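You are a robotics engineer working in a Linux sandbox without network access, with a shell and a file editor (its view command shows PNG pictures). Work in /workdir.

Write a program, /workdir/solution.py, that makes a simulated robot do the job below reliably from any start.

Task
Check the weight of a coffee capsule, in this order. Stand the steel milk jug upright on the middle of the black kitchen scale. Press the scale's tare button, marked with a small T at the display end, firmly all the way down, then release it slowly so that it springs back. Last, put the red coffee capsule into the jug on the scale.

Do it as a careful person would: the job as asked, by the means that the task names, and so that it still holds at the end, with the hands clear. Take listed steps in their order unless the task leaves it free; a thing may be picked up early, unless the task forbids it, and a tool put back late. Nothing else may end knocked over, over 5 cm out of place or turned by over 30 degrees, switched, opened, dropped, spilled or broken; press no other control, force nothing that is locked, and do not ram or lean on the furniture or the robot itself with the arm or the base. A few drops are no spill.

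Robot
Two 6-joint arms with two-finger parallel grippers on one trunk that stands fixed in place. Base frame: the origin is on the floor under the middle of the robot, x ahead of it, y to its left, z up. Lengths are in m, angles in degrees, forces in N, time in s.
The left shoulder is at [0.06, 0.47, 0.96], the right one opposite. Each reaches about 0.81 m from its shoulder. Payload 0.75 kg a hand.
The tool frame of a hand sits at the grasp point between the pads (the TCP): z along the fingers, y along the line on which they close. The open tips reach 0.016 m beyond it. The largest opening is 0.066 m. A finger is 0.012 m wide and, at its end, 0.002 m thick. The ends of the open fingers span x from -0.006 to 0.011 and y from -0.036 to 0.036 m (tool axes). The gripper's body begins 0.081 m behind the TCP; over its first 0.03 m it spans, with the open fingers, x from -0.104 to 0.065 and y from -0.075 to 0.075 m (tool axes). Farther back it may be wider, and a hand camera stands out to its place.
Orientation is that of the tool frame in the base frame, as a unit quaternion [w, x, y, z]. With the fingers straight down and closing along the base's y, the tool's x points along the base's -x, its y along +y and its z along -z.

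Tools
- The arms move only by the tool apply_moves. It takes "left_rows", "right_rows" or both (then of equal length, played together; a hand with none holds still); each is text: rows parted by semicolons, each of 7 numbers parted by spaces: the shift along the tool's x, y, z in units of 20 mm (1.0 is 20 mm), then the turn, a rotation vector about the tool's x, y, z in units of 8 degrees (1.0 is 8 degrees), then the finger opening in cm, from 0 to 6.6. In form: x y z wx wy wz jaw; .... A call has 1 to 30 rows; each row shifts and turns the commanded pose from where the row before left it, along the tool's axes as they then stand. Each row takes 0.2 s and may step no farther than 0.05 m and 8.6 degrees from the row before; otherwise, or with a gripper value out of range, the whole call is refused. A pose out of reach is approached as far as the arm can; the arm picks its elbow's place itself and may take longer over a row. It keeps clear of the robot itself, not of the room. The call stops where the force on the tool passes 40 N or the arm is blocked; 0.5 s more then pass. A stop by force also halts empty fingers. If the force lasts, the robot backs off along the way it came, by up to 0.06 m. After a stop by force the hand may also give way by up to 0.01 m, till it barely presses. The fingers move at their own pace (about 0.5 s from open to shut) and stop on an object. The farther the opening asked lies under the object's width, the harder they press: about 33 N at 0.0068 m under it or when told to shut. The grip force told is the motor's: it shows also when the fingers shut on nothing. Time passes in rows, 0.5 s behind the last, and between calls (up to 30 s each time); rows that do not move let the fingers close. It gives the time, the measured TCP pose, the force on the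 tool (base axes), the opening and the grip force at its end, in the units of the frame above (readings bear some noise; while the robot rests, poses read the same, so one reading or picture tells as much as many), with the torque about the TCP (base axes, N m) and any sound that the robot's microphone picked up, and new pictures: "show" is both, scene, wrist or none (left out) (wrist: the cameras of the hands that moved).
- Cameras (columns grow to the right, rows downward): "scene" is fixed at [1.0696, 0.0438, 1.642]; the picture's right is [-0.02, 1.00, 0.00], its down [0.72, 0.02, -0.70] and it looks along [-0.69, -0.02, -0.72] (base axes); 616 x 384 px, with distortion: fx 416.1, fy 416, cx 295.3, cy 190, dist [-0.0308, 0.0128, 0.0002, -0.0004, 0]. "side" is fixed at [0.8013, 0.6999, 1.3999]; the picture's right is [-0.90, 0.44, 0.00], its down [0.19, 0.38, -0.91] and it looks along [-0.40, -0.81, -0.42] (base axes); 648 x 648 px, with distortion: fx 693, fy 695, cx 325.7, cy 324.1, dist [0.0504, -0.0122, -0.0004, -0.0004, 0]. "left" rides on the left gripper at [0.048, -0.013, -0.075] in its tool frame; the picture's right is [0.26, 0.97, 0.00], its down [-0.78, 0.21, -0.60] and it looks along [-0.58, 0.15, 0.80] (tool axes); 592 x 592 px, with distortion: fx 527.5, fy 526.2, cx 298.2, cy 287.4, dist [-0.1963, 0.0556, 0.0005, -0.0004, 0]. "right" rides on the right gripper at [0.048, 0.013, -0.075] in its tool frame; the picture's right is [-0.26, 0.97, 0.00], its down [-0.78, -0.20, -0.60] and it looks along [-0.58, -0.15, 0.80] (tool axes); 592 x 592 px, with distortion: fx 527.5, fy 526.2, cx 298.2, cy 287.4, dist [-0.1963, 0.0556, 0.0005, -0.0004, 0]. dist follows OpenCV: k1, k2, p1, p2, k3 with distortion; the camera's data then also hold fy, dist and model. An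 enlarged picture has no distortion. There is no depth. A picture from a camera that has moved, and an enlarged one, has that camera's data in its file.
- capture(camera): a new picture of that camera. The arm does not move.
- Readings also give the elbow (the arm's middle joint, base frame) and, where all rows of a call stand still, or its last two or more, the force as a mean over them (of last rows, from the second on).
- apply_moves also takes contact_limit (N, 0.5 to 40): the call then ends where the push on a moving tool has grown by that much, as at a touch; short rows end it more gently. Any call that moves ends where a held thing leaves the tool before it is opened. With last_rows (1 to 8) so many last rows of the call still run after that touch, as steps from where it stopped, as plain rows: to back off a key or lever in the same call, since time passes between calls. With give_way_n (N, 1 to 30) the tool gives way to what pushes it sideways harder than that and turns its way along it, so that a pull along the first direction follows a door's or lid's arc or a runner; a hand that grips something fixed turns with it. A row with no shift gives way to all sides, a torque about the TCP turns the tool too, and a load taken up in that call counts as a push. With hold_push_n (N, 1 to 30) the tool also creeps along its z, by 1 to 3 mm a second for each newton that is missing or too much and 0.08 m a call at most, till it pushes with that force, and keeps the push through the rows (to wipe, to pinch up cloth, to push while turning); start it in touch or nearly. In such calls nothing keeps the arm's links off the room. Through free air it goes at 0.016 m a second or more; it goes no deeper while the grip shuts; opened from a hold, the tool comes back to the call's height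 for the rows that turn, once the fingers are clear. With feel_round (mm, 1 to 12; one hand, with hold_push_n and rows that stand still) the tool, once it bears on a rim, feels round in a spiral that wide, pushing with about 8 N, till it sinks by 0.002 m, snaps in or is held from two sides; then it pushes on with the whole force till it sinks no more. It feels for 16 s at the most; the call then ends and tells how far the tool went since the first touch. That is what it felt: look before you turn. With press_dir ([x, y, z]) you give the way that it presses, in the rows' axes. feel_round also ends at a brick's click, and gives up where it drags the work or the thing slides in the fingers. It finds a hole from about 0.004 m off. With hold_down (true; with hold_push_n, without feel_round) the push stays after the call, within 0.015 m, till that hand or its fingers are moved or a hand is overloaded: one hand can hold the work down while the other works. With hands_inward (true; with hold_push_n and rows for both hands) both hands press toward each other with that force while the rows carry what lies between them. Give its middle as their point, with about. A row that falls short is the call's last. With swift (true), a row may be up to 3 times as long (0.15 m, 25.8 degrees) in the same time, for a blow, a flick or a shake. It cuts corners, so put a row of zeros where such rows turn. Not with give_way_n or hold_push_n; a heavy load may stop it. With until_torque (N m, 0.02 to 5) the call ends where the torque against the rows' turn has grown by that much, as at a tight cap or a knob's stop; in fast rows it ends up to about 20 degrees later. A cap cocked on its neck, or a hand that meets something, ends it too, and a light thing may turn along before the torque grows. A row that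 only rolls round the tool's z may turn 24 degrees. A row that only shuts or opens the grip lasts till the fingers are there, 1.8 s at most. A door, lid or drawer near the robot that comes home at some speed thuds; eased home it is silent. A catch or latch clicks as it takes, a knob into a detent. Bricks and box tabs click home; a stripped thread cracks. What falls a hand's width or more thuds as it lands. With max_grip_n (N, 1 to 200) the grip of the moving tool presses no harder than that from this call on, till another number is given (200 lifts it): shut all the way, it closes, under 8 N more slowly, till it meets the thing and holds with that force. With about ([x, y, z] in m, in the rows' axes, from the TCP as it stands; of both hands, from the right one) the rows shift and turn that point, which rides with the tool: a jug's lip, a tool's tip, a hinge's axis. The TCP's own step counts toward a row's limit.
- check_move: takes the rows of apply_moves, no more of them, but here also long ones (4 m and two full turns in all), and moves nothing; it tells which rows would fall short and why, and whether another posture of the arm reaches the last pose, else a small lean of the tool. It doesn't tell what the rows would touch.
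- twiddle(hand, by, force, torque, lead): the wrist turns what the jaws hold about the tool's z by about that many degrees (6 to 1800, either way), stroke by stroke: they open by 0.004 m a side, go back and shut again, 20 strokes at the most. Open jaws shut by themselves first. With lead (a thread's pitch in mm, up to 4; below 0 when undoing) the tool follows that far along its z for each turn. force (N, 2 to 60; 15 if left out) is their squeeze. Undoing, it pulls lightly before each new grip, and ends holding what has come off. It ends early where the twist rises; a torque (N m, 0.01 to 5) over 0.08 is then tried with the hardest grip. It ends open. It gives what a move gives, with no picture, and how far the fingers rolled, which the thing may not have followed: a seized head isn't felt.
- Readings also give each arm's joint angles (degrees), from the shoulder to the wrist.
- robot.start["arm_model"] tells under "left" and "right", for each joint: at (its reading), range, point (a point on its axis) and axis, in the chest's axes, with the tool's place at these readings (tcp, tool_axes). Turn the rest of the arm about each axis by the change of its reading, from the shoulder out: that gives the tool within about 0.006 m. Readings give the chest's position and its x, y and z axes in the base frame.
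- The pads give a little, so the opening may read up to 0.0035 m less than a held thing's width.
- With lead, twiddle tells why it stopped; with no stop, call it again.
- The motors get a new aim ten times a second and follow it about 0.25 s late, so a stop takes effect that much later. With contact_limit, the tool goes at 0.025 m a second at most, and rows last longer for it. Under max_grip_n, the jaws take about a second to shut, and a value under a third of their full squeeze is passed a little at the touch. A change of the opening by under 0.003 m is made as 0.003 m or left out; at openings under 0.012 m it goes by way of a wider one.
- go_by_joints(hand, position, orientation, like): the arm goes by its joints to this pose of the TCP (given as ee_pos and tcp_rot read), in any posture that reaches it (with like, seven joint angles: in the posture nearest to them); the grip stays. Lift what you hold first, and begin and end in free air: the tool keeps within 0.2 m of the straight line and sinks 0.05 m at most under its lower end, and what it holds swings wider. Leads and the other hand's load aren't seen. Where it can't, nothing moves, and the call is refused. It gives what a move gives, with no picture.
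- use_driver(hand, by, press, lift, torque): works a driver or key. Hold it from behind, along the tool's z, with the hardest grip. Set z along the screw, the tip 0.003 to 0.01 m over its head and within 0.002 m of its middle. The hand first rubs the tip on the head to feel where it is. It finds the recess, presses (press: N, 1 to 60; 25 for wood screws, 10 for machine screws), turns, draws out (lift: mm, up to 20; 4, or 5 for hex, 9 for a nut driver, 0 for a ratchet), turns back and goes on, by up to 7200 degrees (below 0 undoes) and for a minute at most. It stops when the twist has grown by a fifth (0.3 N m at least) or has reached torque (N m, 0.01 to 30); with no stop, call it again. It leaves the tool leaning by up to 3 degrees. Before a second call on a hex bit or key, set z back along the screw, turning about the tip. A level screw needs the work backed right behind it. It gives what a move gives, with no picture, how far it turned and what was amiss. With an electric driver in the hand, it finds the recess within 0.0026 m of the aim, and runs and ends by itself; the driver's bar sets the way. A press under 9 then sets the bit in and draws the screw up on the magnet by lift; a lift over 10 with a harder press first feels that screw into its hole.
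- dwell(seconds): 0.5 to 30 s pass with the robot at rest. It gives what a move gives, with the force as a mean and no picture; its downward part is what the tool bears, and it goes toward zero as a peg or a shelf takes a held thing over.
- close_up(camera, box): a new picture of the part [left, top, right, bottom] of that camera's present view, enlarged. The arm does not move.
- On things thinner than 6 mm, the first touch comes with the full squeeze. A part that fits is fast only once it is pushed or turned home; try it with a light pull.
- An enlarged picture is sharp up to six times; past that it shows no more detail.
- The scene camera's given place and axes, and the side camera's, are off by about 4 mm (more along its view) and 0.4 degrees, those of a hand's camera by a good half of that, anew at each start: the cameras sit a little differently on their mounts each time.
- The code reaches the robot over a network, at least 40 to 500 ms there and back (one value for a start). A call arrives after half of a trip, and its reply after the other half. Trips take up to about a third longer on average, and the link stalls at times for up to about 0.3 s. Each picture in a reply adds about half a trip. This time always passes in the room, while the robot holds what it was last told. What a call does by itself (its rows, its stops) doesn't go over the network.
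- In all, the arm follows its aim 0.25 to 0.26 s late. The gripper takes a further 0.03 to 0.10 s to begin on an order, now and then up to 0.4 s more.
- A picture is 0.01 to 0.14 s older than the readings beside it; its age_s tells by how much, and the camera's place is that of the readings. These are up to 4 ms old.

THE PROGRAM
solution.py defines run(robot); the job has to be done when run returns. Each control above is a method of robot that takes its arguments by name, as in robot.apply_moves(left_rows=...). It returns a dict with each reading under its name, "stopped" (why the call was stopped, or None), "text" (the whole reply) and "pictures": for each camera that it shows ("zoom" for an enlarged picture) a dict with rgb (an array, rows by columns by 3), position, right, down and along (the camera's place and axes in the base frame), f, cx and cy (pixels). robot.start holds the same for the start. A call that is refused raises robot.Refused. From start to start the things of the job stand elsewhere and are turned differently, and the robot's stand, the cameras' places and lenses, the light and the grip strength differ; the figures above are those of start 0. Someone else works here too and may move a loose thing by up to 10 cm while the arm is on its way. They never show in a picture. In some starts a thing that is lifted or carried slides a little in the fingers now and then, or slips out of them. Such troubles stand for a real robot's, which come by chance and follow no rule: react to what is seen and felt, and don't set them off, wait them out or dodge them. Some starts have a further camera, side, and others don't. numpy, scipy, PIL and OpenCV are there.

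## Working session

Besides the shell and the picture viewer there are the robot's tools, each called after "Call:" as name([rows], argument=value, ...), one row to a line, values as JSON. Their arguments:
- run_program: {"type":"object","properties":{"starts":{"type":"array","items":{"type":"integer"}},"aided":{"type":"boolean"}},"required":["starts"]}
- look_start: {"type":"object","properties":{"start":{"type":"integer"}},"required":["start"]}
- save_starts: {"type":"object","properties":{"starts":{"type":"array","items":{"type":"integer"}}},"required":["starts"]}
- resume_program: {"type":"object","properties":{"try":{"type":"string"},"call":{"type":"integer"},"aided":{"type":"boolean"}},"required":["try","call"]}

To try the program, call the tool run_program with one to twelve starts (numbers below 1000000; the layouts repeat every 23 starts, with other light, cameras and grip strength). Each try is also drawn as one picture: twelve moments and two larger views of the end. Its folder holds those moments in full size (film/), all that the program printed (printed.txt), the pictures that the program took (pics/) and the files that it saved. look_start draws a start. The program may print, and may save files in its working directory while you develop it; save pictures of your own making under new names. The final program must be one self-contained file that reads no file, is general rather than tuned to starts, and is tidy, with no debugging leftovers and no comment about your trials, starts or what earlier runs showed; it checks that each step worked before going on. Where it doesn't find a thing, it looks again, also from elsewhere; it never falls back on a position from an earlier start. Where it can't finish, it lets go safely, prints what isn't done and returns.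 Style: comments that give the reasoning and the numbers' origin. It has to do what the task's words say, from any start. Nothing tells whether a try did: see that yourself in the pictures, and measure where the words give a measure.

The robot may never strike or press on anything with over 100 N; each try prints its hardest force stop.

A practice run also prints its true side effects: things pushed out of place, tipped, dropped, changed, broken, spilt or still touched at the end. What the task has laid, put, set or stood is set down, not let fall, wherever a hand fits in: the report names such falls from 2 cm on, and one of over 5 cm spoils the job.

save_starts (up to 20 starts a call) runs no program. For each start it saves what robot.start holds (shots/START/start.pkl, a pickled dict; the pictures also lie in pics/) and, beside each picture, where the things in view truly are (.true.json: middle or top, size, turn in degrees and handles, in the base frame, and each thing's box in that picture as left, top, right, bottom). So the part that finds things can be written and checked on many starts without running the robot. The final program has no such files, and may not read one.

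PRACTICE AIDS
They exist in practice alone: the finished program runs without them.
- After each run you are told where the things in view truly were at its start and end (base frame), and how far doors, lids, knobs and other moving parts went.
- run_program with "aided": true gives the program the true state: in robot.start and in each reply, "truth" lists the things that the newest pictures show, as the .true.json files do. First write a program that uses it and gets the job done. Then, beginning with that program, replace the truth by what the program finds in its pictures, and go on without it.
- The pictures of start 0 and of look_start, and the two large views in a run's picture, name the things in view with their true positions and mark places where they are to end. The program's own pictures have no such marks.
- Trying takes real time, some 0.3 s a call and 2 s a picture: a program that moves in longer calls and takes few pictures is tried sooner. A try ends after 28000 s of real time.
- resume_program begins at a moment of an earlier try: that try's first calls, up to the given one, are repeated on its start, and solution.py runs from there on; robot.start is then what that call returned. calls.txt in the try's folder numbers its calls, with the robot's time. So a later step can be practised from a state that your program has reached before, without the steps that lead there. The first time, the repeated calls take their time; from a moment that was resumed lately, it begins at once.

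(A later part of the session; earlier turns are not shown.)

```bash
cd /workdir; ls; ls runs | tail -15; wc -l src/*.py; cat runs/040_start272/printed.txt | head -60
```

```text
debug.txt
dev
pics
runs
shots
solution.py
src
start0
039_start268
039_start278
039_start287
040_start262
040_start269
040_start270
040_start271
040_start272
040_start273
040_start274
040_start275
040_start276
040_start277
040_start279
040_start285
  152 src/10_geometry.py
  112 src/20_arm.py
  316 src/30_vision.py
  243 src/40_belief.py
  192 src/50_station.py
  196 src/55_looker.py
  233 src/60_planner.py
  277 src/70_job.py
 1721 total
Trouble: the left arm stopped in row 4 (left hand): the held thing left the tool; the commanded pose is now the measured one.
Trouble: the left arm stopped in row 4 (left hand): the held thing left the tool; the commanded pose is now the measured one.
Trouble: the hand's camera does not find the capsule where it was thought to be.
Trouble: the hand's camera does not find the capsule where it was thought to be.
Trouble: the hand's camera does not find the capsule where it was thought to be.
Trouble: the hand's camera does not find the capsule where it was thought to be.
Trouble: the hand's camera does not find the capsule where it was thought to be.
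Trouble: the hand's camera does not find the capsule where it was thought to be.
Not done: the capsule is not in the jug.
```

```bash
cd /workdir; cat src/10_geometry.py src/20_arm.py
```

```text
"""Checks a coffee capsule's weight: stands the milk jug on the middle of the scale, tares the
scale, and puts the capsule into the jug.

The fixed cameras find the things. A hand's own camera then looks again from close by, since the
hands lie degrees off their readings; one filter (Belief) holds the things' places together with
those errors. The next step is always chosen from what was last seen and felt (Job.step), so a
thing that has been moved or has slipped out is sought again and its step is done anew.

The shoulders stand far apart and neither arm reaches the whole worktop. The arm nearer the
scale does the work there; the other first brings over what that one cannot reach.
"""

import copy

import cv2
import numpy as np
from scipy.spatial.transform import Rotation

DEG = np.pi / 180
X, Y, Z = 0, 1, 2


class Trouble(Exception):
    """A step that cannot be done; its text tells why."""


# ---------------------------------------------------------------- poses
# Poses are 4x4 matrices, in metres and radians. Most helpers also take stacks of them.

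def shift(x=0.0, y=0.0, z=0.0):
    pose = np.tile(np.eye(4), np.broadcast(x, y, z).shape + (1, 1))
    pose[..., X, 3], pose[..., Y, 3], pose[..., Z, 3] = x, y, z
    return pose


def turn(axis, angle):
    pose = np.tile(np.eye(4), np.shape(angle) + (1, 1))
    i, j = (axis + 1) % 3, (axis + 2) % 3
    pose[..., i, i] = pose[..., j, j] = np.cos(angle)
    pose[..., j, i], pose[..., i, j] = np.sin(angle), -np.sin(angle)
    return pose


def pose_of(position, rotation):
    pose = shift(*position)
    pose[:3, :3] = rotation.as_matrix()
    return pose


def from_step(step):
    """The pose for a shift and a rotation vector."""
    return pose_of(step[:3], Rotation.from_rotvec(step[3:]))


def step_between(a, b):
    """The shift and rotation vector, in a's axes, that lead from pose a to pose b."""
    pose = np.linalg.inv(a) @ b
    return np.r_[pose[:3, 3], Rotation.from_matrix(pose[:3, :3]).as_rotvec()]


def place(pose, points):
    """Points given in the frame of a pose, in the frame that the pose is given in."""
    return points @ np.swapaxes(pose[..., :3, :3], -1, -2) + pose[..., None, :3, 3]


def norm(vectors):
    return np.linalg.norm(vectors, axis=-1)


def wrap(angle):
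    return (angle + np.pi) % (2 * np.pi) - np.pi


def bearing(vector):
    return np.arctan2(vector[..., Y], vector[..., X])


def combinations(*degrees):
    """Every combination of these lists of angles, as one flat array in radians for each."""
    return [angles.ravel() * DEG for angles in np.meshgrid(*degrees)]


# ---------------------------------------------------------------- the arms' build
# Lengths and ranges follow robot.start["arm_model"]. Joints here are: waist, rise of the
# upper arm, bend of the elbow, forearm roll, wrist pitch and wrist roll.

SHOULDER = {"left": np.array([0.06, 0.47, 0.96]), "right": np.array([0.06, -0.47, 0.96])}
RISE, BEND = 1, 2
# Swinging up by the shoulder works at any reach, where going straight up would run out of arm.
# The elbow goes along by a quarter, so that its friction acts the same way as the shoulder's;
# else the two together would read as a large force along a stretched arm.
UP = np.array([0, 1, -0.25, 0, 0, 0])
UPPER_ARM, FOREARM, HAND_LENGTH = 0.3058, 0.300, 0.200
# The ranges are cut by about 4 degrees to leave room for corrections. Elbow and wrist pitch
# stay farther from straight, where the arm would lose a direction of motion.
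LOWEST = np.array([-150, 12, 15, -150, 10, -171]) * DEG
HIGHEST = np.array([150, 150, 150, 150, 122, 171]) * DEG
FLANGE_TO_TOOL = shift(HAND_LENGTH) @ turn(Y, 90 * DEG)


def forward(side, joints):
    """The tool's pose at these joint angles."""
    waist, rise, bend, roll, pitch, spin = np.moveaxis(joints, -1, 0)
    return (shift(*SHOULDER[side]) @ turn(Z, waist) @ turn(Y, -rise) @ shift(UPPER_ARM)
            @ turn(Y, bend) @ shift(FOREARM) @ turn(X, roll) @ turn(Y, pitch) @ turn(X, spin)
            @ FLANGE_TO_TOOL)


def inverse(side, tool):
    """The elbow-up joint angles for a tool pose. Out of reach, the bend comes out below 0."""
    flange = tool @ np.linalg.inv(FLANGE_TO_TOOL)
    wrist = flange[..., :3, 3] - SHOULDER[side]
    cosine = (norm(wrist) ** 2 - UPPER_ARM ** 2 - FOREARM ** 2) / (2 * UPPER_ARM * FOREARM)
    bend = np.arccos(np.clip(cosine, -1, 1)) - np.maximum(cosine - 1, 0)
    rise = np.arcsin(wrist[..., Z] / norm(wrist)) + np.arctan2(
        FOREARM * np.sin(bend), UPPER_ARM + FOREARM * np.cos(bend))
    waist = bearing(wrist)
    rest = turn(Y, rise - bend) @ turn(Z, -waist) @ flange
    return np.stack([waist, rise, bend, np.arctan2(rest[..., Y, X], -rest[..., Z, X]),
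                     np.arccos(np.clip(rest[..., X, X], -1, 1)),
                     np.arctan2(rest[..., X, Y], rest[..., X, Z])], axis=-1)


def leeway(joints):
    """How far the tightest joint is from the end of its range; below 0 if beyond it."""
    return np.minimum(joints - LOWEST, HIGHEST - joints).min(axis=-1)


# A fingertip as its own camera shows it, in tool axes: it ends at z = 15.2 mm and spans
# x = -1.2 to 8.1 mm. Toward the palm the finger widens by these slopes, to -x and +x,
# and its inner and outer faces draw away from the other finger.
TIP_Z, TIP_BACK, TIP_FRONT, TIP_THICKNESS = 0.0152, -0.0012, 0.0081, 0.0025
SLOPE_BACK, SLOPE_FRONT, SLOPE_INNER, SLOPE_OUTER = 0.357, 0.21, 0.096, 0.418
TIPS = shift((TIP_BACK + TIP_FRONT) / 2, 0, TIP_Z)
WIDE_OPEN = 0.066


def finger_corners(opening, side, back):
    """The four corners of a finger's cross-section, `back` metres behind its tip."""
    back = np.asarray(back, float)
    xs = TIP_BACK - SLOPE_BACK * back, TIP_FRONT + SLOPE_FRONT * back
    ys = 0.0003 + SLOPE_INNER * back, TIP_THICKNESS + SLOPE_OUTER * back
    return np.array([np.stack([x, side * (opening / 2 + y), TIP_Z - back], axis=-1)
                     for x in xs for y in ys])


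def hand_at(point, heading, lean, roll=0.0):
    """The tool pose with the middle of the fingertips at a point. The fingers point down,
    and forward along `heading` by `lean`; without roll the hand's camera is underneath."""
    point = np.asarray(point, float)
    return (shift(point[..., X], point[..., Y], point[..., Z]) @ turn(Z, heading)
            @ turn(Y, np.pi - np.asarray(lean)) @ turn(Z, roll) @ np.linalg.inv(TIPS))


# ---------------------------------------------------------------- moving an arm

# A moving joint trails its aim by its friction, and shoulder and elbow also sag. These are
# the measured means; each arm learns what differs from them as it moves.
FRICTION = np.array([0.22, 1.1, 0.62, 0.35, 0.35, 0.35]) * DEG


def sag(joints):
    upper, fore = np.cos(joints[RISE]), np.cos(joints[RISE] - joints[BEND])
    return np.array([0, 0.25 - 1.11 * upper - 1.17 * fore, 0.5, 0, 0, 0]) * DEG


# In N m a radian, from the friction above and what it reads as. Elbow and wrist count double,
# since their friction bears a part of any load.
STIFFNESS = np.array([200, 200, 400, 100, 100, 100])


def pushing_down(side, joints, force):
    """The aims at which fingertips that are held up at these joint angles push down with
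    `force`. Each joint leads by the torque on it, so that the tips do not skid."""
    raised = (forward(side, joints + 1e-6 * np.eye(6)) - forward(side, joints)) @ TIPS
    return joints - force * raised[:, Z, 3] / 1e-6 / STIFFNESS


class Arm:
    """Drives one arm through joint angles, so that its readings come to rest at them."""

    def __init__(self, robot, side):
        self.robot, self.side = robot, side
        self.heard = ""                     # the sounds of its moves, since last cleared
        self.read(robot.start)
        self.jaw = WIDE_OPEN
        self.aim = self.tool                # the commanded pose, which rows go on from
        self.lead_range = np.array([-FRICTION, FRICTION])
        start = View(side, robot.start["pictures"][side])
        self.mount = np.linalg.inv(self.tool) @ start.pose

    def read(self, reply):
        w, x, y, z = reply[f"{self.side}_tcp_rot"]
        self.tool = pose_of(reply[f"{self.side}_ee_pos"], Rotation.from_quat([x, y, z, w]))
        self.joints = inverse(self.side, self.tool)
        self.posture = [float(angle) for angle in reply[f"{self.side}_joint angles"]]
        self.opening = reply[f"{self.side}_opening"]
        self.heard += str(reply.get("heard") or "")

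    def go_by_joints(self, tool):
        """Moves in free air and leaves the commanded pose known for certain."""
        x, y, z, w = Rotation.from_matrix(tool[:3, :3]).as_quat().tolist()
        try:
            reply = self.robot.go_by_joints(hand=self.side, position=tool[:3, 3].tolist(),
                                            orientation=[w, x, y, z], like=self.posture)
        except self.robot.Refused:
            return
        self.read(reply)
        self.aim = self.tool if reply["stopped"] else tool

    def play(self, aims, pace, **options):
        """Commands these joint angles in turn, at `pace` metres a row at most.
        Gives the reason if the arm was stopped."""
        rows, poses = [], [self.aim]
        last = inverse(self.side, self.aim)
        for aim in aims:
            # Steps stay a little under the 8.6 degrees that a row may turn.
            ends = forward(self.side, np.linspace(last, aim, 9))
            steps = np.array([step_between(a, b) for a, b in zip(ends, ends[1:])])
            count = len(steps) * max(norm(steps[:, :3]).max() / pace,
                                     norm(steps[:, 3:]).max() / (7 * DEG))
            poses.extend(forward(self.side, np.linspace(last, aim, int(count) + 2)[1:]))
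            last = aim
        for a, b in zip(poses, poses[1:]):
            row = step_between(a, b) / np.repeat([0.02, 8 * DEG], 3)
            rows.append(" ".join(f"{value:.5f}" for value in [*row, self.jaw * 100]))
        for first in range(0, len(rows), 30):
            batch = rows[first:first + 30]
            reply = self.robot.apply_moves(**{f"{self.side}_rows": ";".join(batch)}, **options)
            self.read(reply)
            self.aim = poses[first + len(batch)]
            if reply["stopped"] or "out of reach" in reply["text"]:
                # Either leaves the commanded pose unsure by a centimetre or some degrees. A small
                # move by the joints, 2 degrees up, sets it anew and clears whatever was touched.
                self.aim = self.tool
                self.go_by_joints(forward(self.side, self.joints + 2 * DEG * UP))
                return reply["stopped"] or "fell short of a pose"
        return None

    def follow(self, path, pace=0.03, learn=True):
        """Moves through a list of joint angles. Gives the reason if the arm was stopped."""
        at, aims = self.joints, []
        lead = inverse(self.side, self.aim) - at + sag(at)
        for joints in path:
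            # A joint that turns back must have its aim swung through the friction first.
            # The factor 20 has that done within the first 0.1 degrees.
            swung = np.clip(lead + 20 * (joints - at), *self.lead_range)
            if np.any(abs(swung - lead) > FRICTION) and abs(joints - at).max() > 3 * DEG:
                aims.append(at - sag(at) + swung)
            at, lead = joints, swung
            aims.append(at - sag(at) + lead)
        stopped = self.play(aims, pace)
        if learn and not stopped:
            # Half of the miss is taken as lasting, since it also holds noise; part of that
            # is taken to hold for the other direction as well, as a load's sag does.
            miss = np.clip(at - self.joints, -DEG, DEG)
            sliding = np.isclose(lead, self.lead_range)
            self.lead_range += miss * (0.5 * sliding + 0.2 * sliding[::-1])
            self.lead_range[1] = np.maximum(self.lead_range[1], self.lead_range[0] + FRICTION / 2)
        return stopped

    def set_jaw(self, opening, force=200):
        self.jaw = opening
        self.play([inverse(self.side, self.aim)], 0.03, max_grip_n=force)
```

```bash
cd /workdir; cat src/30_vision.py src/40_belief.py
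```

```text
# ---------------------------------------------------------------- the things' shapes
# Measured in enlarged pictures. A thing's frame sits under its middle, on what it stands on.

SCALE_HALF, SCALE_CORNER, SCALE_TOP, SCALE_GLASS = (0.11, 0.085), 0.02, 0.018, 0.004
# The scale's x runs away from the display end. The pan is the part beyond the display.
DISPLAY, DISPLAY_HALF = (-0.0868, 0.0), (0.012, 0.030)
BUTTON, PAN = np.array([-0.0865, -0.055, 0.021]), np.array([0.018, 0.0, SCALE_TOP])
# The jug's x runs toward its handle, a bent tube whose middle line is given as (x, z).
JUG_HEIGHT, JUG_RIM, JUG_FOOT = 0.091, 0.037, 0.039
HANDLE = np.array([(38, 80), (44, 83.5), (52, 85), (60, 82), (66, 75), (70, 60), (69, 45),
                   (63, 30)]) / 1000
HANDLE_RADIUS = 0.0042
# The capsule's flange and cup as (radius, height).
CAPSULE_FLANGE = np.array([(18.5, 0), (18.5, 1)]) / 1000
CAPSULE_CUP = np.array([(15, 1), (14.4, 6), (13.7, 11), (12.9, 16), (12, 21), (7, 26)]) / 1000


def rings(profile, count=36):
    """Points on a round body, given as (radius, height) pairs."""
    angle = np.linspace(0, 2 * np.pi, count, endpoint=False)
    return np.concatenate([np.c_[r * np.cos(angle), r * np.sin(angle), np.full(count, z)]
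                           for r, z in profile])


def rounded_box(half, corner, spacing):
    """A rectangle's outline with round corners: points (x, y), counterclockwise."""
    angle = np.linspace(0, 2 * np.pi, 401)
    ray = np.c_[np.cos(angle), np.sin(angle)]
    line = np.sign(ray) * (np.array(half) - corner) + corner * ray
    run = np.r_[0, np.cumsum(norm(np.diff(line, axis=0)))]
    spots = np.arange(0, run[-1], spacing)
    return np.c_[np.interp(spots, run, line[:, X]), np.interp(spots, run, line[:, Y])]


# An outline is a list of edges, each (cue, points, tangents, outward directions). The cue
# names what changes in a picture on crossing the edge outward; see View.edge_strength.

def loop_edge(cue, line, height):
    points = np.c_[line, np.full(len(line), height)]
    tangents = np.roll(points, -1, axis=0) - np.roll(points, 1, axis=0)
    return cue, points, tangents, np.cross(tangents, [0, 0, 1])


def scale_outline(eye):
    body = loop_edge("to wood", rounded_box(SCALE_HALF, SCALE_CORNER, 0.006), SCALE_TOP)
    # On the near side the glass shows its edge, so the outline runs along its underside.
    body[1][((eye - body[1]) * body[3]).sum(axis=1) > 0, Z] -= SCALE_GLASS
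    return [body, loop_edge("to dark", rounded_box(DISPLAY_HALF, 1e-4, 0.004) + DISPLAY, SCALE_TOP)]


def jug_outline(eye):
    """The steel outside mirrors the table and hardly shows. The mouth and the top of the
    handle mirror the room and show no colour."""
    angle = np.linspace(-np.pi, np.pi, 90, endpoint=False)
    radius = JUG_RIM + 0.0093 * np.exp(-(wrap(angle - np.pi) / (17.5 * DEG)) ** 2)   # the spout
    edges = [loop_edge("rim", radius[:, None] * np.c_[np.cos(angle), np.sin(angle)], JUG_HEIGHT)]
    x = np.linspace(0.044, 0.063, 7)
    middle = np.c_[x, 0 * x, np.interp(x, *HANDLE[:5].T)]
    tangents = np.gradient(middle, axis=0)
    across = np.cross(tangents, eye - middle)
    across /= norm(across)[:, None]
    return edges + [("handle", middle + out * HANDLE_RADIUS, tangents, out)
                    for out in (across, -across)]


def capsule_outline(eye, attitude=np.eye(4)):
    """The parts of the flange's and the cup's outlines that the other does not cover."""
    sight = -eye / norm(eye)
    right = np.cross(sight, [0.01, 0, 1])
    axes = np.array([right, np.cross(sight, right)]) / norm(right)
    hulls = []
    for profile in CAPSULE_FLANGE, CAPSULE_CUP:
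        points = place(attitude, rings(profile))
        seen = np.float32(1000 * (points - eye) @ axes.T / ((points - eye) @ sight)[:, None])
        order = cv2.convexHull(seen, returnPoints=False).ravel()
        hulls.append((points[order], seen[order]))
    edges = []
    for (points, seen), (_, other) in zip(hulls, hulls[::-1]):
        free = [cv2.pointPolygonTest(other, tuple(spot), False) < 0 for spot in seen]
        tangents = np.roll(points, -1, axis=0) - np.roll(points, 1, axis=0)
        edges.append(("from red", points[free], tangents[free], (points - points.mean(0))[free]))
    return edges


def lying_capsule_outline(eye):
    """On the edges of flange and cup, the axis dips by 17.6 degrees toward x and the cup's
    middle is 13.8 mm up."""
    return capsule_outline(eye, shift(z=0.0138) @ turn(Y, 107.6 * DEG) @ shift(z=-0.013))


def propped_capsule_outline(eye):
    """Halfway between standing and lying, as it may come to rest on the edge of something."""
    return capsule_outline(eye, shift(z=0.0138) @ turn(Y, 55 * DEG) @ shift(z=-0.013))


def upturned_capsule_outline(eye):
    return capsule_outline(eye, shift(z=CAPSULE_CUP[-1, 1]) @ turn(Y, np.pi))


def fingers_outline(opening):
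    """Each finger's two edges and its tip, as the hand's camera sees them."""
    edges = []
    for side in 1, -1:
        corners = finger_corners(opening, side, np.linspace(0.003, 0.035, 12))
        tip = finger_corners(opening, side, 0.0)
        for line, out in ((corners[3], (1, 0, 0)), (corners[0], (0, -side, 0)),
                          (np.linspace(tip[0], tip[2], 6)[1:-1], (0, -side, 0.3))):
            edges.append(("finger", line, np.gradient(line, axis=0), np.tile(out, (len(line), 1))))
    return edges


OUTLINE = {"scale": scale_outline, "jug": jug_outline, "capsule": capsule_outline}
OUTLINE_HEIGHT = {"scale": SCALE_TOP, "jug": JUG_HEIGHT, "capsule": 0.012}


# ---------------------------------------------------------------- pictures

def sample(image, spots):
    return cv2.remap(image, np.float32(spots), None, cv2.INTER_LINEAR)


class View:
    """A picture, freed of distortion, in three measures that the light hardly changes."""

    PAD = 40                                # pixels, for the corners that straightening moves out

    def __init__(self, camera, picture):
        self.camera = camera
        axes = np.c_[picture["right"], picture["down"], picture["along"]]
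        self.pose = pose_of(picture["position"], Rotation.from_matrix(axes))
        rgb = np.float32(picture["rgb"])
        f, cx, cy = picture["f"], picture["cx"], picture["cy"]
        pad = self.PAD
        self.focal, self.centre = f, np.array([cx + pad, cy + pad])
        maps = cv2.initUndistortRectifyMap(
            np.array([[f, 0, cx], [0, picture.get("fy", f), cy], [0, 0, 1]]),
            np.array(picture.get("dist", [0] * 5), float), None,
            np.array([[f, 0, cx + pad], [0, f, cy + pad], [0, 0, 1]]),
            (rgb.shape[1] + 2 * pad, rgb.shape[0] + 2 * pad), cv2.CV_32FC2)[0]
        self.visible = cv2.erode(sample(np.ones(rgb.shape[:2], np.float32), maps), np.ones((7, 7)))
        self.rgb = cv2.GaussianBlur(sample(rgb, maps), (0, 0), 0.8)
        red, green, blue = np.moveaxis(self.rgb, -1, 0)
        # Measures for edges are linear in the colours, so that blur does not move an edge, and
        # are scaled by the brightest spot near by. The 60 keeps dark grain from counting.
        near = cv2.GaussianBlur(cv2.dilate(red + green, np.ones((11, 11))), (0, 0), 2) + 60
        self.yellow = 1.3 * (red - blue) / near
        self.unred = 1.5 * (green - 0.3 * red) / near
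        self.light = 0.6 * (red + green + blue) / near
        # Thin bright lines, as a steel edge draws on any ground. Wood has little blue.
        line = cv2.morphologyEx(blue, cv2.MORPH_TOPHAT, np.ones((7, 7)))
        self.glint = line / (cv2.blur(blue, (15, 15)) + 60)
        # Wood comes to about 0.45 in `wood` and grey things to 0.1; the capsule comes to 0.5
        # in `red` and wood to 0.1.
        self.wood = (red - blue) / (red + blue + 60)
        self.red = (red - green) / (red + green + 60)
        wooden = green[self.wood > 0.3]
        level = np.median(wooden) if wooden.size else 255
        self.white, self.shade = np.float32(blue > 0.9 * level), green / level

    def project(self, points):
        """Pixels of points in the camera's frame; those behind it land far outside."""
        return self.focal * points[..., :2] / np.maximum(points[..., 2:], 1e-4) + self.centre

    def cover(self, points, margin):
        """A mask of what a convex body, given in the camera's frame, covers."""
        mask = np.zeros_like(self.visible)
        if points[:, Z].max() > 0.01:
            hull = cv2.convexHull(np.int32(self.project(points[points[:, Z] > 0.01])))
            cv2.fillConvexPoly(mask, hull, 1)
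            cv2.polylines(mask, [hull], True, 1, 2 * margin)
        return mask

    def hide(self, points, margin):
        self.visible = self.visible * (1 - self.cover(points, margin))

    def edge_strength(self, cue, lines):
        """The step over two pixels along lines of pixels that cross an edge outward."""
        def step(image):
            values = sample(image, lines)
            return values[:, 2:] - values[:, :-2]
        # Steel shows by its lack of colour, or less surely by its brightness. A finger's faces
        # differ too little in `shade` to be taken for its outline.
        return {"to wood": lambda: step(self.yellow),
                "to dark": lambda: -step(self.light),
                "from red": lambda: step(self.unred),
                "finger": lambda: 0.3 * step(self.shade),
                "handle": lambda: np.maximum(step(self.yellow), -0.4 * step(self.light)),
                "rim": lambda: np.maximum(step(self.yellow), 0.4 * np.maximum(
                    abs(step(self.light)), sample(self.glint, lines)[:, 1:-1]))}[cue]()

    def find_edges(self, pose, edges, reach):
        """Looks for an outline up to `reach` pixels from where `pose` puts it. Gives, for the
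        points found: the point, the edge's normal and its pixel; and the number in view."""
        found, in_view = [], 0
        offsets = np.arange(-reach - 1, reach + 2)
        for cue, points, tangents, outward in edges:
            if len(points) == 0:
                continue
            spots = self.project(place(pose, points))
            along, out = (self.project(place(pose, points + 1e-3 * d)) - spots
                          for d in (tangents, outward))
            normals = along[:, ::-1] * (1, -1) / (norm(along)[:, None] + 1e-12)
            normals *= np.sign((normals * out).sum(axis=1))[:, None]
            lines = spots[:, None] + offsets[:, None] * normals[:, None]
            seen = sample(self.visible, lines).min(axis=1) > 0.5
            strength = self.edge_strength(cue, lines)
            # Of two edges alike, the nearer is taken; a parabola places it between pixels.
            weighted = strength * (1 - 0.4 * abs(offsets[1:-1]) / reach)
            best = np.clip(weighted.argmax(axis=1), 1, 2 * reach - 1)
            a, b, c = (strength[np.arange(len(best)), best + k] for k in (-1, 0, 1))
            offset = best - reach + np.clip((a - c) / np.minimum(2 * (a + c) - 4 * b, -1e-6), -1, 1)
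            good = seen & (b > 0.04)        # wood grain and picture noise stay under this
            found.append((points[good], normals[good], (spots + offset[:, None] * normals)[good]))
            in_view += seen.sum()
        return *(np.concatenate(part) for part in zip(*found)), in_view

    def fit(self, outline, guess, spread, start, reach):
        """Fits a thing's pose in the camera's frame to its outline. The fit begins at `start`
        and is drawn toward `guess` as far as the covariance `spread` says. Gives the step from
        the guess, the picture's information about it, the share of the outline in view that
        fits, and the share that is in view."""
        step, prior = step_between(guess, start), np.linalg.inv(spread)
        millimetre = self.focal * 0.001 / norm(start[:3, 3])       # in pixels
        tolerance = max(1.0, 0.5 * millimetre)
        for width in np.geomspace(max(reach * 1000 * millimetre, 3), 2 * tolerance + 1, 4):
            pose = guess @ from_step(step)
            edges = outline(np.linalg.inv(pose)[:3, 3])
            points, normals, pixels, in_view = self.find_edges(pose, edges, round(width))
            if len(points) < 8:
                return step, np.zeros((6, 6)), 0.0, 0.0

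            def misses(step):
                seen = self.project(place(guess @ from_step(step), points))
                return ((seen - pixels) * normals).sum(axis=1)

            for scale in np.geomspace(max(width / 2, tolerance), max(width / 5, tolerance), 4):
                miss = misses(step)
                slopes = np.array([misses(step + 1e-6 * d) - miss for d in np.eye(6)]).T / 1e-6
                # Outliers fade out. Neighbours err alike, so four count as one.
                weights = 1 / (1 + (miss / scale) ** 2) ** 2 / (4 * scale ** 2)
                information = slopes.T @ (weights[:, None] * slopes)
                step = step - np.linalg.solve(information + prior,
                                              slopes.T @ (weights * miss) + prior @ step)
        support = (abs(misses(step)) < tolerance).sum() / in_view
        return step, information, support, in_view / sum(len(edge[1]) for edge in edges)

    def search(self, name, camera, centre, span):
        """Seeks a thing in a bird's-eye map of the plane of its outline, `span` metres to each
        side of `centre`. Gives the map's points, their scores and the best yaw at each."""
        # The map's cells are as coarse as the thing allows; its rim holds a whole outline.
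        cell, rim = {"scale": (0.004, 37), "jug": (0.0025, 28), "capsule": (0.003, 10)}[name]
        size, inner = 2 * round(span / cell) + 1, np.s_[rim:-rim, rim:-rim]
        axis = (np.arange(size + 2 * rim) - size // 2 - rim) * cell
        grid = np.stack(np.broadcast_arrays(axis, axis[:, None], 0.0), axis=-1) + centre
        pixels = self.project(place(np.linalg.inv(camera), grid))
        seen = cv2.erode(sample(self.visible, pixels), np.ones((5, 5)))
        if name == "capsule":
            redness = np.clip(sample(self.red, pixels) / 0.15 - 1.3, 0, 1) * seen
            # Averaged over the capsule's size, knots in the wood stay under 0.15.
            scores = cv2.GaussianBlur(redness, (0, 0), 4)[inner] - 0.15
            return grid[inner], scores, np.zeros((size, size))

        def slope(image):
            # Slopes are capped, so that a long faint edge outweighs a short strong one.
            both = np.array(np.gradient(cv2.GaussianBlur(sample(image, pixels), (0, 0), 1.1)))
            return both[::-1] * seen / np.maximum(np.hypot(*both), 0.04)

        to_wood, to_dark = slope(self.wood), -slope(self.light)
        glint = sample(cv2.dilate(self.glint, np.ones((3, 3))), pixels)
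        glint = np.minimum(cv2.GaussianBlur(glint, (0, 0), 0.7) / 0.25, 1) * seen
        yaws = np.arange(0, 360, 5 if name == "scale" else 10) * DEG
        scores = np.zeros((len(yaws), size, size), np.float32)
        for cue, points, _, outward in OUTLINE[name](np.array([0, 0, 1.0])):
< truncated lines 276-291 >
...is=0)]

    def read_display(self, scale):
        """What a scale at this pose shows: "zero", "weight", or None if it can't be read."""
        cell = 0.0003
        right, up = np.meshgrid(np.arange(-0.027, 0.027, cell), np.arange(0.0105, -0.0105, -cell))
        pixels = self.project(place(scale, np.stack(np.broadcast_arrays(
            DISPLAY[X] + up, DISPLAY[Y] - right, SCALE_TOP), axis=-1)))
        if sample(self.visible, pixels).min() < 0.5:
            return None
        # Closing over 4 mm takes the strokes out and leaves the ground with its glare.
        face = sample(self.rgb[..., 1], pixels)
        ground = cv2.morphologyEx(face, cv2.MORPH_CLOSE, np.ones((15, 15)))
        depth = 1 - face / (ground + 1)
        ink = np.uint8(depth > max(0.5 * np.percentile(depth, 98), 0.1))
        boxes = sorted((left, top, width, height) for left, top, width, height, _
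                       in cv2.connectedComponentsWithStats(ink)[2][1:] if height * cell > 0.007)
        # The text is a number and "g", set in the middle; if not, glare has wiped out a part.
        if len(boxes) < 2:
            return None
        (left, top, width, height), (last_left, _, last_width, _) = boxes[0], boxes[-1]
        if abs(right[0, (left + last_left + last_width) // 2]) > 0.003:
            return None
        # Of the single digits, only a 0 has no stroke across its middle.
        hollow = not ink[top + height // 3:top + 2 * height // 3, left + width // 2].any()
        return "zero" if len(boxes) == 2 and hollow else "weight"


# ---------------------------------------------------------------- what is where

class Belief:
    """A Kalman filter over the things' places and over what is wrong with the readings.

    The hands lie degrees off their readings, but mostly by a steady error in each joint. So
    every sighting corrects those errors along with the thing's place, and a hand's own last
    look decides where it stands against the thing that it is about to touch."""

    # Joint errors and a shift of the arm: these give the "2 to 6 degrees" of the robot's data.
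    ARM = np.r_[np.array([0.8, 0.8, 0.8, 2.2, 2.2, 2.2]) * DEG, [0.002] * 3]
    # How much of that changes with posture, between two looks.
    DRIFT = np.r_[np.array([0.04, 0.06, 0.06, 0.15, 0.15, 0.15]) * DEG, [0.0004] * 3]
    FIXED_CAMERA = np.r_[0.004, 0.004, 0.008, [0.4 * DEG] * 3]     # from the robot's data
    HAND_CAMERA = 0.65 * FIXED_CAMERA
    # What one sighting errs by, however sharp the picture: the shapes are not exact.
    SIGHTING = np.r_[[0.0006] * 3, 0.8 * DEG, 0.8 * DEG, 0.3 * DEG]
    # A thing's place is x, y, yaw, its foot's height over the table, and two tilts. When first
    # found, it rests flat, or after a fall perhaps askew on the edge of something 2 cm high.
    FLAT = np.r_[0.03, 0.03, 20 * DEG, 0, 0, 0]
    ASKEW = np.r_[0.03, 0.03, 20 * DEG, 0.008, 10 * DEG, 10 * DEG]

    def __init__(self):
        # The worktop is first taken to lie 6 cm under the shoulders, give or take 2 cm.
        spreads = {"table": [0.02], "scale": self.FLAT, "jug": self.FLAT, "capsule": self.FLAT,
                   "scene camera": self.FIXED_CAMERA, "side camera": self.FIXED_CAMERA}
        for side in SHOULDER:
            spreads.update({side: self.ARM, f"{side} camera": self.HAND_CAMERA})
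        ends = np.cumsum([len(spread) for spread in spreads.values()])
        self.part = {name: np.arange(end - len(spreads[name]), end)
                     for name, end in zip(spreads, ends)}
        self.cover = np.diag(np.concatenate(list(spreads.values())) ** 2)
        self.state = np.zeros(ends[-1])
        self.state[self.part["table"]] = SHOULDER["left"][Z] - 0.06
        self.found = {}                     # the things found, each with its outline as it rests

    def __getitem__(self, name):
        return self.state[self.part[name]]

    @property
    def table(self):
        return self["table"][0]

    def thing(self, name):
        x, y, yaw, height, *tilt = self[name]
        return shift(x, y, self.table + height) @ turn(X, tilt[X]) @ turn(Y, tilt[Y]) @ turn(Z, yaw)

    def on_scale(self, name):
        """Whether a thing rests flat on the scale."""
        return abs(self[name][3] - SCALE_TOP) < 0.005 and norm(self[name][4:]) < 5 * DEG

    def tool(self, side, joints):
        """Where the tool truly is at these readings."""
        return shift(*self[side][6:]) @ forward(side, joints + self[side][:6])

    def joints(self, side, tool):
        """The readings at which the tool is truly at this pose."""
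        return inverse(side, shift(*-self[side][6:]) @ tool) - self[side][:6]

    def camera(self, view):
        pose = view.pose
        if view.camera in SHOULDER:
            pose = self.tool(view.camera, inverse(view.camera, view.tool)) @ view.mount
        return pose @ from_step(self[f"{view.camera} camera"])

    def in_view(self, view, name):
        """A thing's pose in a camera's frame."""
        return np.linalg.inv(self.camera(view)) @ self.thing(name)

    def drift(self, side):
        self.cover[self.part[side], self.part[side]] += self.DRIFT ** 2

    def put(self, name, spot, spread, outline):
        """Forgets a thing's place and takes this one for it; tilts that are left out are 0."""
        part = self.part[name]
        self.state[part], self.found[name] = np.pad(spot, (0, 6 - len(spot))), outline
        self.cover[part, :] = self.cover[:, part] = 0
        self.cover[part, part] = np.square(spread)

    def expect(self, pose_now):
        """A pose that depends on the state, its slopes by the state, and its covariance."""
        state, pose, slopes = self.state, pose_now(), []
        for nudge in 1e-6 * np.eye(len(state)):
            self.state = state + nudge
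            slopes.append(step_between(pose, pose_now()) / 1e-6)
        self.state, slopes = state, np.array(slopes).T
        return pose, slopes, slopes @ self.cover @ slopes.T

    def correct(self, slopes, spread, step, information):
        """The Kalman update, in a form that lets a picture tell nothing about some direction."""
        link = self.cover @ slopes.T
        self.state = self.state + link @ np.linalg.solve(spread, step)
        self.cover -= link @ np.linalg.solve(information @ spread + np.eye(6), information) @ link.T
        self.cover = (self.cover + self.cover.T) / 2

    def see_fingers(self, view, opening):
        """Finds how a hand's camera sits against its fingers. Tells whether they showed."""
        guess, slopes, spread = self.expect(lambda: np.linalg.inv(
            view.mount @ from_step(self[f"{view.camera} camera"])))
        spread += np.diag(self.SIGHTING / 10) ** 2
        # The fingers are so near that they may show 40 pixels off: too far for a single fit.
        starts = shift(*np.reshape(np.meshgrid(*np.outer((4, 4, 6), (-1, 0, 1)) / 1000), (3, -1)))
        step, information, support, _ = max(
            (view.fit(lambda eye: fingers_outline(opening), guess, spread, start @ guess, 0.003)
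             for start in starts), key=lambda fit: fit[2])
        if support > 0.75:                  # a wrong match gets one finger right, so about 0.5
            self.correct(slopes, spread, step, information)
        return support > 0.75

    def sighting(self, view, name, start=None, least_share=0.45):
        """Fits a thing's outline near its believed place, or refines a fit from `start`. Gives
        the share of the outline that fits (0 if too little shows or the pose is implausible),
        the pose and the update."""
        guess, slopes, spread = self.expect(lambda: self.in_view(view, name))
        spread += np.diag(self.SIGHTING) ** 2
        start, reach = (guess, 0.008) if start is None else (start, 0.002)
        step, information, support, share = view.fit(self.found[name], guess, spread, start, reach)
        # 25 is passed by chance once in 3000 times, with six degrees of freedom.
        if share < least_share or step @ np.linalg.solve(spread, step) > 25:
            support = 0.0
        found = guess @ from_step(step)
        if name == "jug":
            # Unlike a saucer or a cup, it is not white inside. Seen flatter than 15 degrees,
            # its rim would match any straight edge.
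            inside = view.project(place(found, rings([(0.85 * JUG_RIM, JUG_HEIGHT)])))
            eye = np.linalg.inv(found)[:3, 3] - (0, 0, JUG_HEIGHT)
            support *= sample(view.white, inside[None]).mean() < 0.6
            support *= eye[Z] > np.sin(15 * DEG) * norm(eye)
        return support, found, (slopes, spread, step, information)

    def candidates(self, view, name, centre, span, count):
        """The likeliest places of a thing within `span` of `centre`, on the table or on the
        scale, each as (x, y, yaw, height)."""
        camera, layers = self.camera(view), []
        for height in 0.0, SCALE_TOP:
            plane = np.r_[centre[:2], self.table + height + OUTLINE_HEIGHT[name]]
            grid, scores, yaws = view.search(name, camera, plane, span)
            # Seen flatter than 25 degrees, any round thing might pass for it.
            eye = camera[:3, 3] - grid
            scores = scores * (eye[..., Z] > np.sin(25 * DEG) * norm(eye))
            on_scale = np.zeros(scores.shape, bool)
            if name != "scale" and "scale" in self.found:
                local = place(np.linalg.inv(self.thing("scale")), grid)
                on_scale = np.all(abs(local[..., :2]) < SCALE_HALF, axis=-1)
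            layers.append((scores * (on_scale == (height > 0)), yaws))
            if not on_scale.any():
                break
        scores, yaws = np.swapaxes(layers, 0, 1)
        if name == "scale" and name in self.found:
            # Only the display tells its ends apart, and may be hidden: it keeps its way round.
            yaws = self[name][2] + wrap(2 * (yaws - self[name][2])) / 2
        spots = []
        while len(spots) < count and scores.max() > 0:
            level, row, column = np.unravel_index(scores.argmax(), scores.shape)
            spots.append(np.r_[grid[row, column, :2], yaws[level, row, column], level * SCALE_TOP])
            scores[:, norm(grid - grid[row, column]) < 0.03] = 0
        return spots

    def leaning_jugs(self, view, spot):
        """The places of a jug that has fallen with its foot on the edge of something and shows
        its mouth where an upright one at `spot` would. On an edge 2 cm high it leans by 15 to
        30 degrees, and its mouth is then 98 mm up, whichever it is."""
        eye = self.camera(view)[:3, 3] - (0, 0, self.table)
        sight = np.r_[spot[:2], spot[3] + JUG_HEIGHT] - eye
        mouth = eye + sight * (0.098 - eye[Z]) / sight[Z]
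        for way, lean in zip(*combinations(np.arange(0, 360, 30), (16, 26))):
            x, y = np.cos(way), np.sin(way)
            foot = mouth[:2] - JUG_HEIGHT * np.sin(lean) * np.array([x, y])
            yield np.r_[foot, spot[2], JUG_FOOT * np.sin(lean), -lean * y, lean * x]

    def guesses(self, name, handicap, spot, spread):
        """The other ways that a thing may rest about a spot: slid along, turned otherwise, or
        fallen. Each has a handicap, since a fit with more freedom matches more by chance."""
        if name == "scale":                 # seen at a slant, the search may get only one end right
            for slide in np.outer((-0.02, -0.01, 0.01, 0.02), (np.cos(spot[2]), np.sin(spot[2]))):
                for yaw in [0] if name in self.found else [0, np.pi]:
                    yield 0.0, spot + (*slide, yaw, 0), self.FLAT, scale_outline
        if name == "jug":
            for yaw in np.arange(15, 360, 15) * DEG:
                yield handicap, spot + yaw * np.eye(len(spot))[2], spread, jug_outline
        if name == "capsule":
            askew = np.r_[spot[:3], SCALE_TOP / 2]
            yield 0.12, askew, self.ASKEW, capsule_outline
            yield 0.05, spot, self.FLAT, upturned_capsule_outline
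            for yaw in np.arange(0, 360, 45) * DEG:
                yield 0.05, spot + (0, 0, yaw, 0), self.FLAT, lying_capsule_outline
                for outline in lying_capsule_outline, propped_capsule_outline:
                    yield 0.15, askew + (0, 0, yaw, 0), self.ASKEW, outline

    def seek(self, view, name, centre, span):
        """The best fit of a thing within `span` of `centre`, wherever it was believed to be:
        its score, the pose, the update, and the arguments of `put` that these go with."""
        def attempt(handicap, *guess):
            trial = copy.deepcopy(self)
            trial.put(name, *guess)
            support, found, update = trial.sighting(view, name)
            return support - handicap, found, update, guess

        def best_of(fits):
            return max(fits, key=lambda fit: fit[0], default=[0.0] * 4)

        def refined(handicap, fit):
            if not 0.22 < fit[0] < 0.85:    # hopeless, or beyond doubt
                return fit
            guesses = self.guesses(name, handicap, *fit[3][:2])
            return best_of([fit] + [attempt(*guess) for guess in guesses])

        spots = self.candidates(view, name, centre, span, 4)
        best = refined(0.0, best_of(attempt(0.0, spot, self.FLAT, OUTLINE[name]) for spot in spots))
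        if name == "jug" and spots and best[0] < 0.65:
            askew = refined(0.12, best_of(attempt(0.12, leaning, self.ASKEW, jug_outline)
                                          for spot in spots
                                          for leaning in self.leaning_jugs(view, spot)))
            # A fit that has come back to within 10 degrees of upright only hides other errors.
            if (self.camera(view) @ askew[1])[Z, Z] < np.cos(10 * DEG):
                return best_of([best, askew])
        return best

    def see(self, view, name, centre, span):
        """Seeks a thing within `span` of the point `centre` and takes in what the picture
        tells. Gives "there", "moved", or None if it is not found.
        True outlines fit by 0.6 to 0.95, chance ones by under 0.5."""
        known, kept = name in self.found, 0.0
        if known:
            kept, _, same = self.sighting(view, name, least_share=0.25)
        # The scale's long sides alone make up 0.65, so more is asked of it before it is sure.
        sure = kept > (0.85 if name == "scale" else 0.65)
        support, found, update, guess = [0] * 4 if sure else self.seek(view, name, centre, span)
        if known and support > kept:
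            # The thing may only seem out of place because the camera is not where it is read.
            again, _, better = self.sighting(view, name, found)
            if again > kept:
                kept, same = again, better
        if kept > max(support - 0.1, 0.55):
            self.correct(*same)
            return "there"
        if support < 0.55:
            return None
        self.put(name, *guess)
        self.correct(*update)
        return "moved"
```

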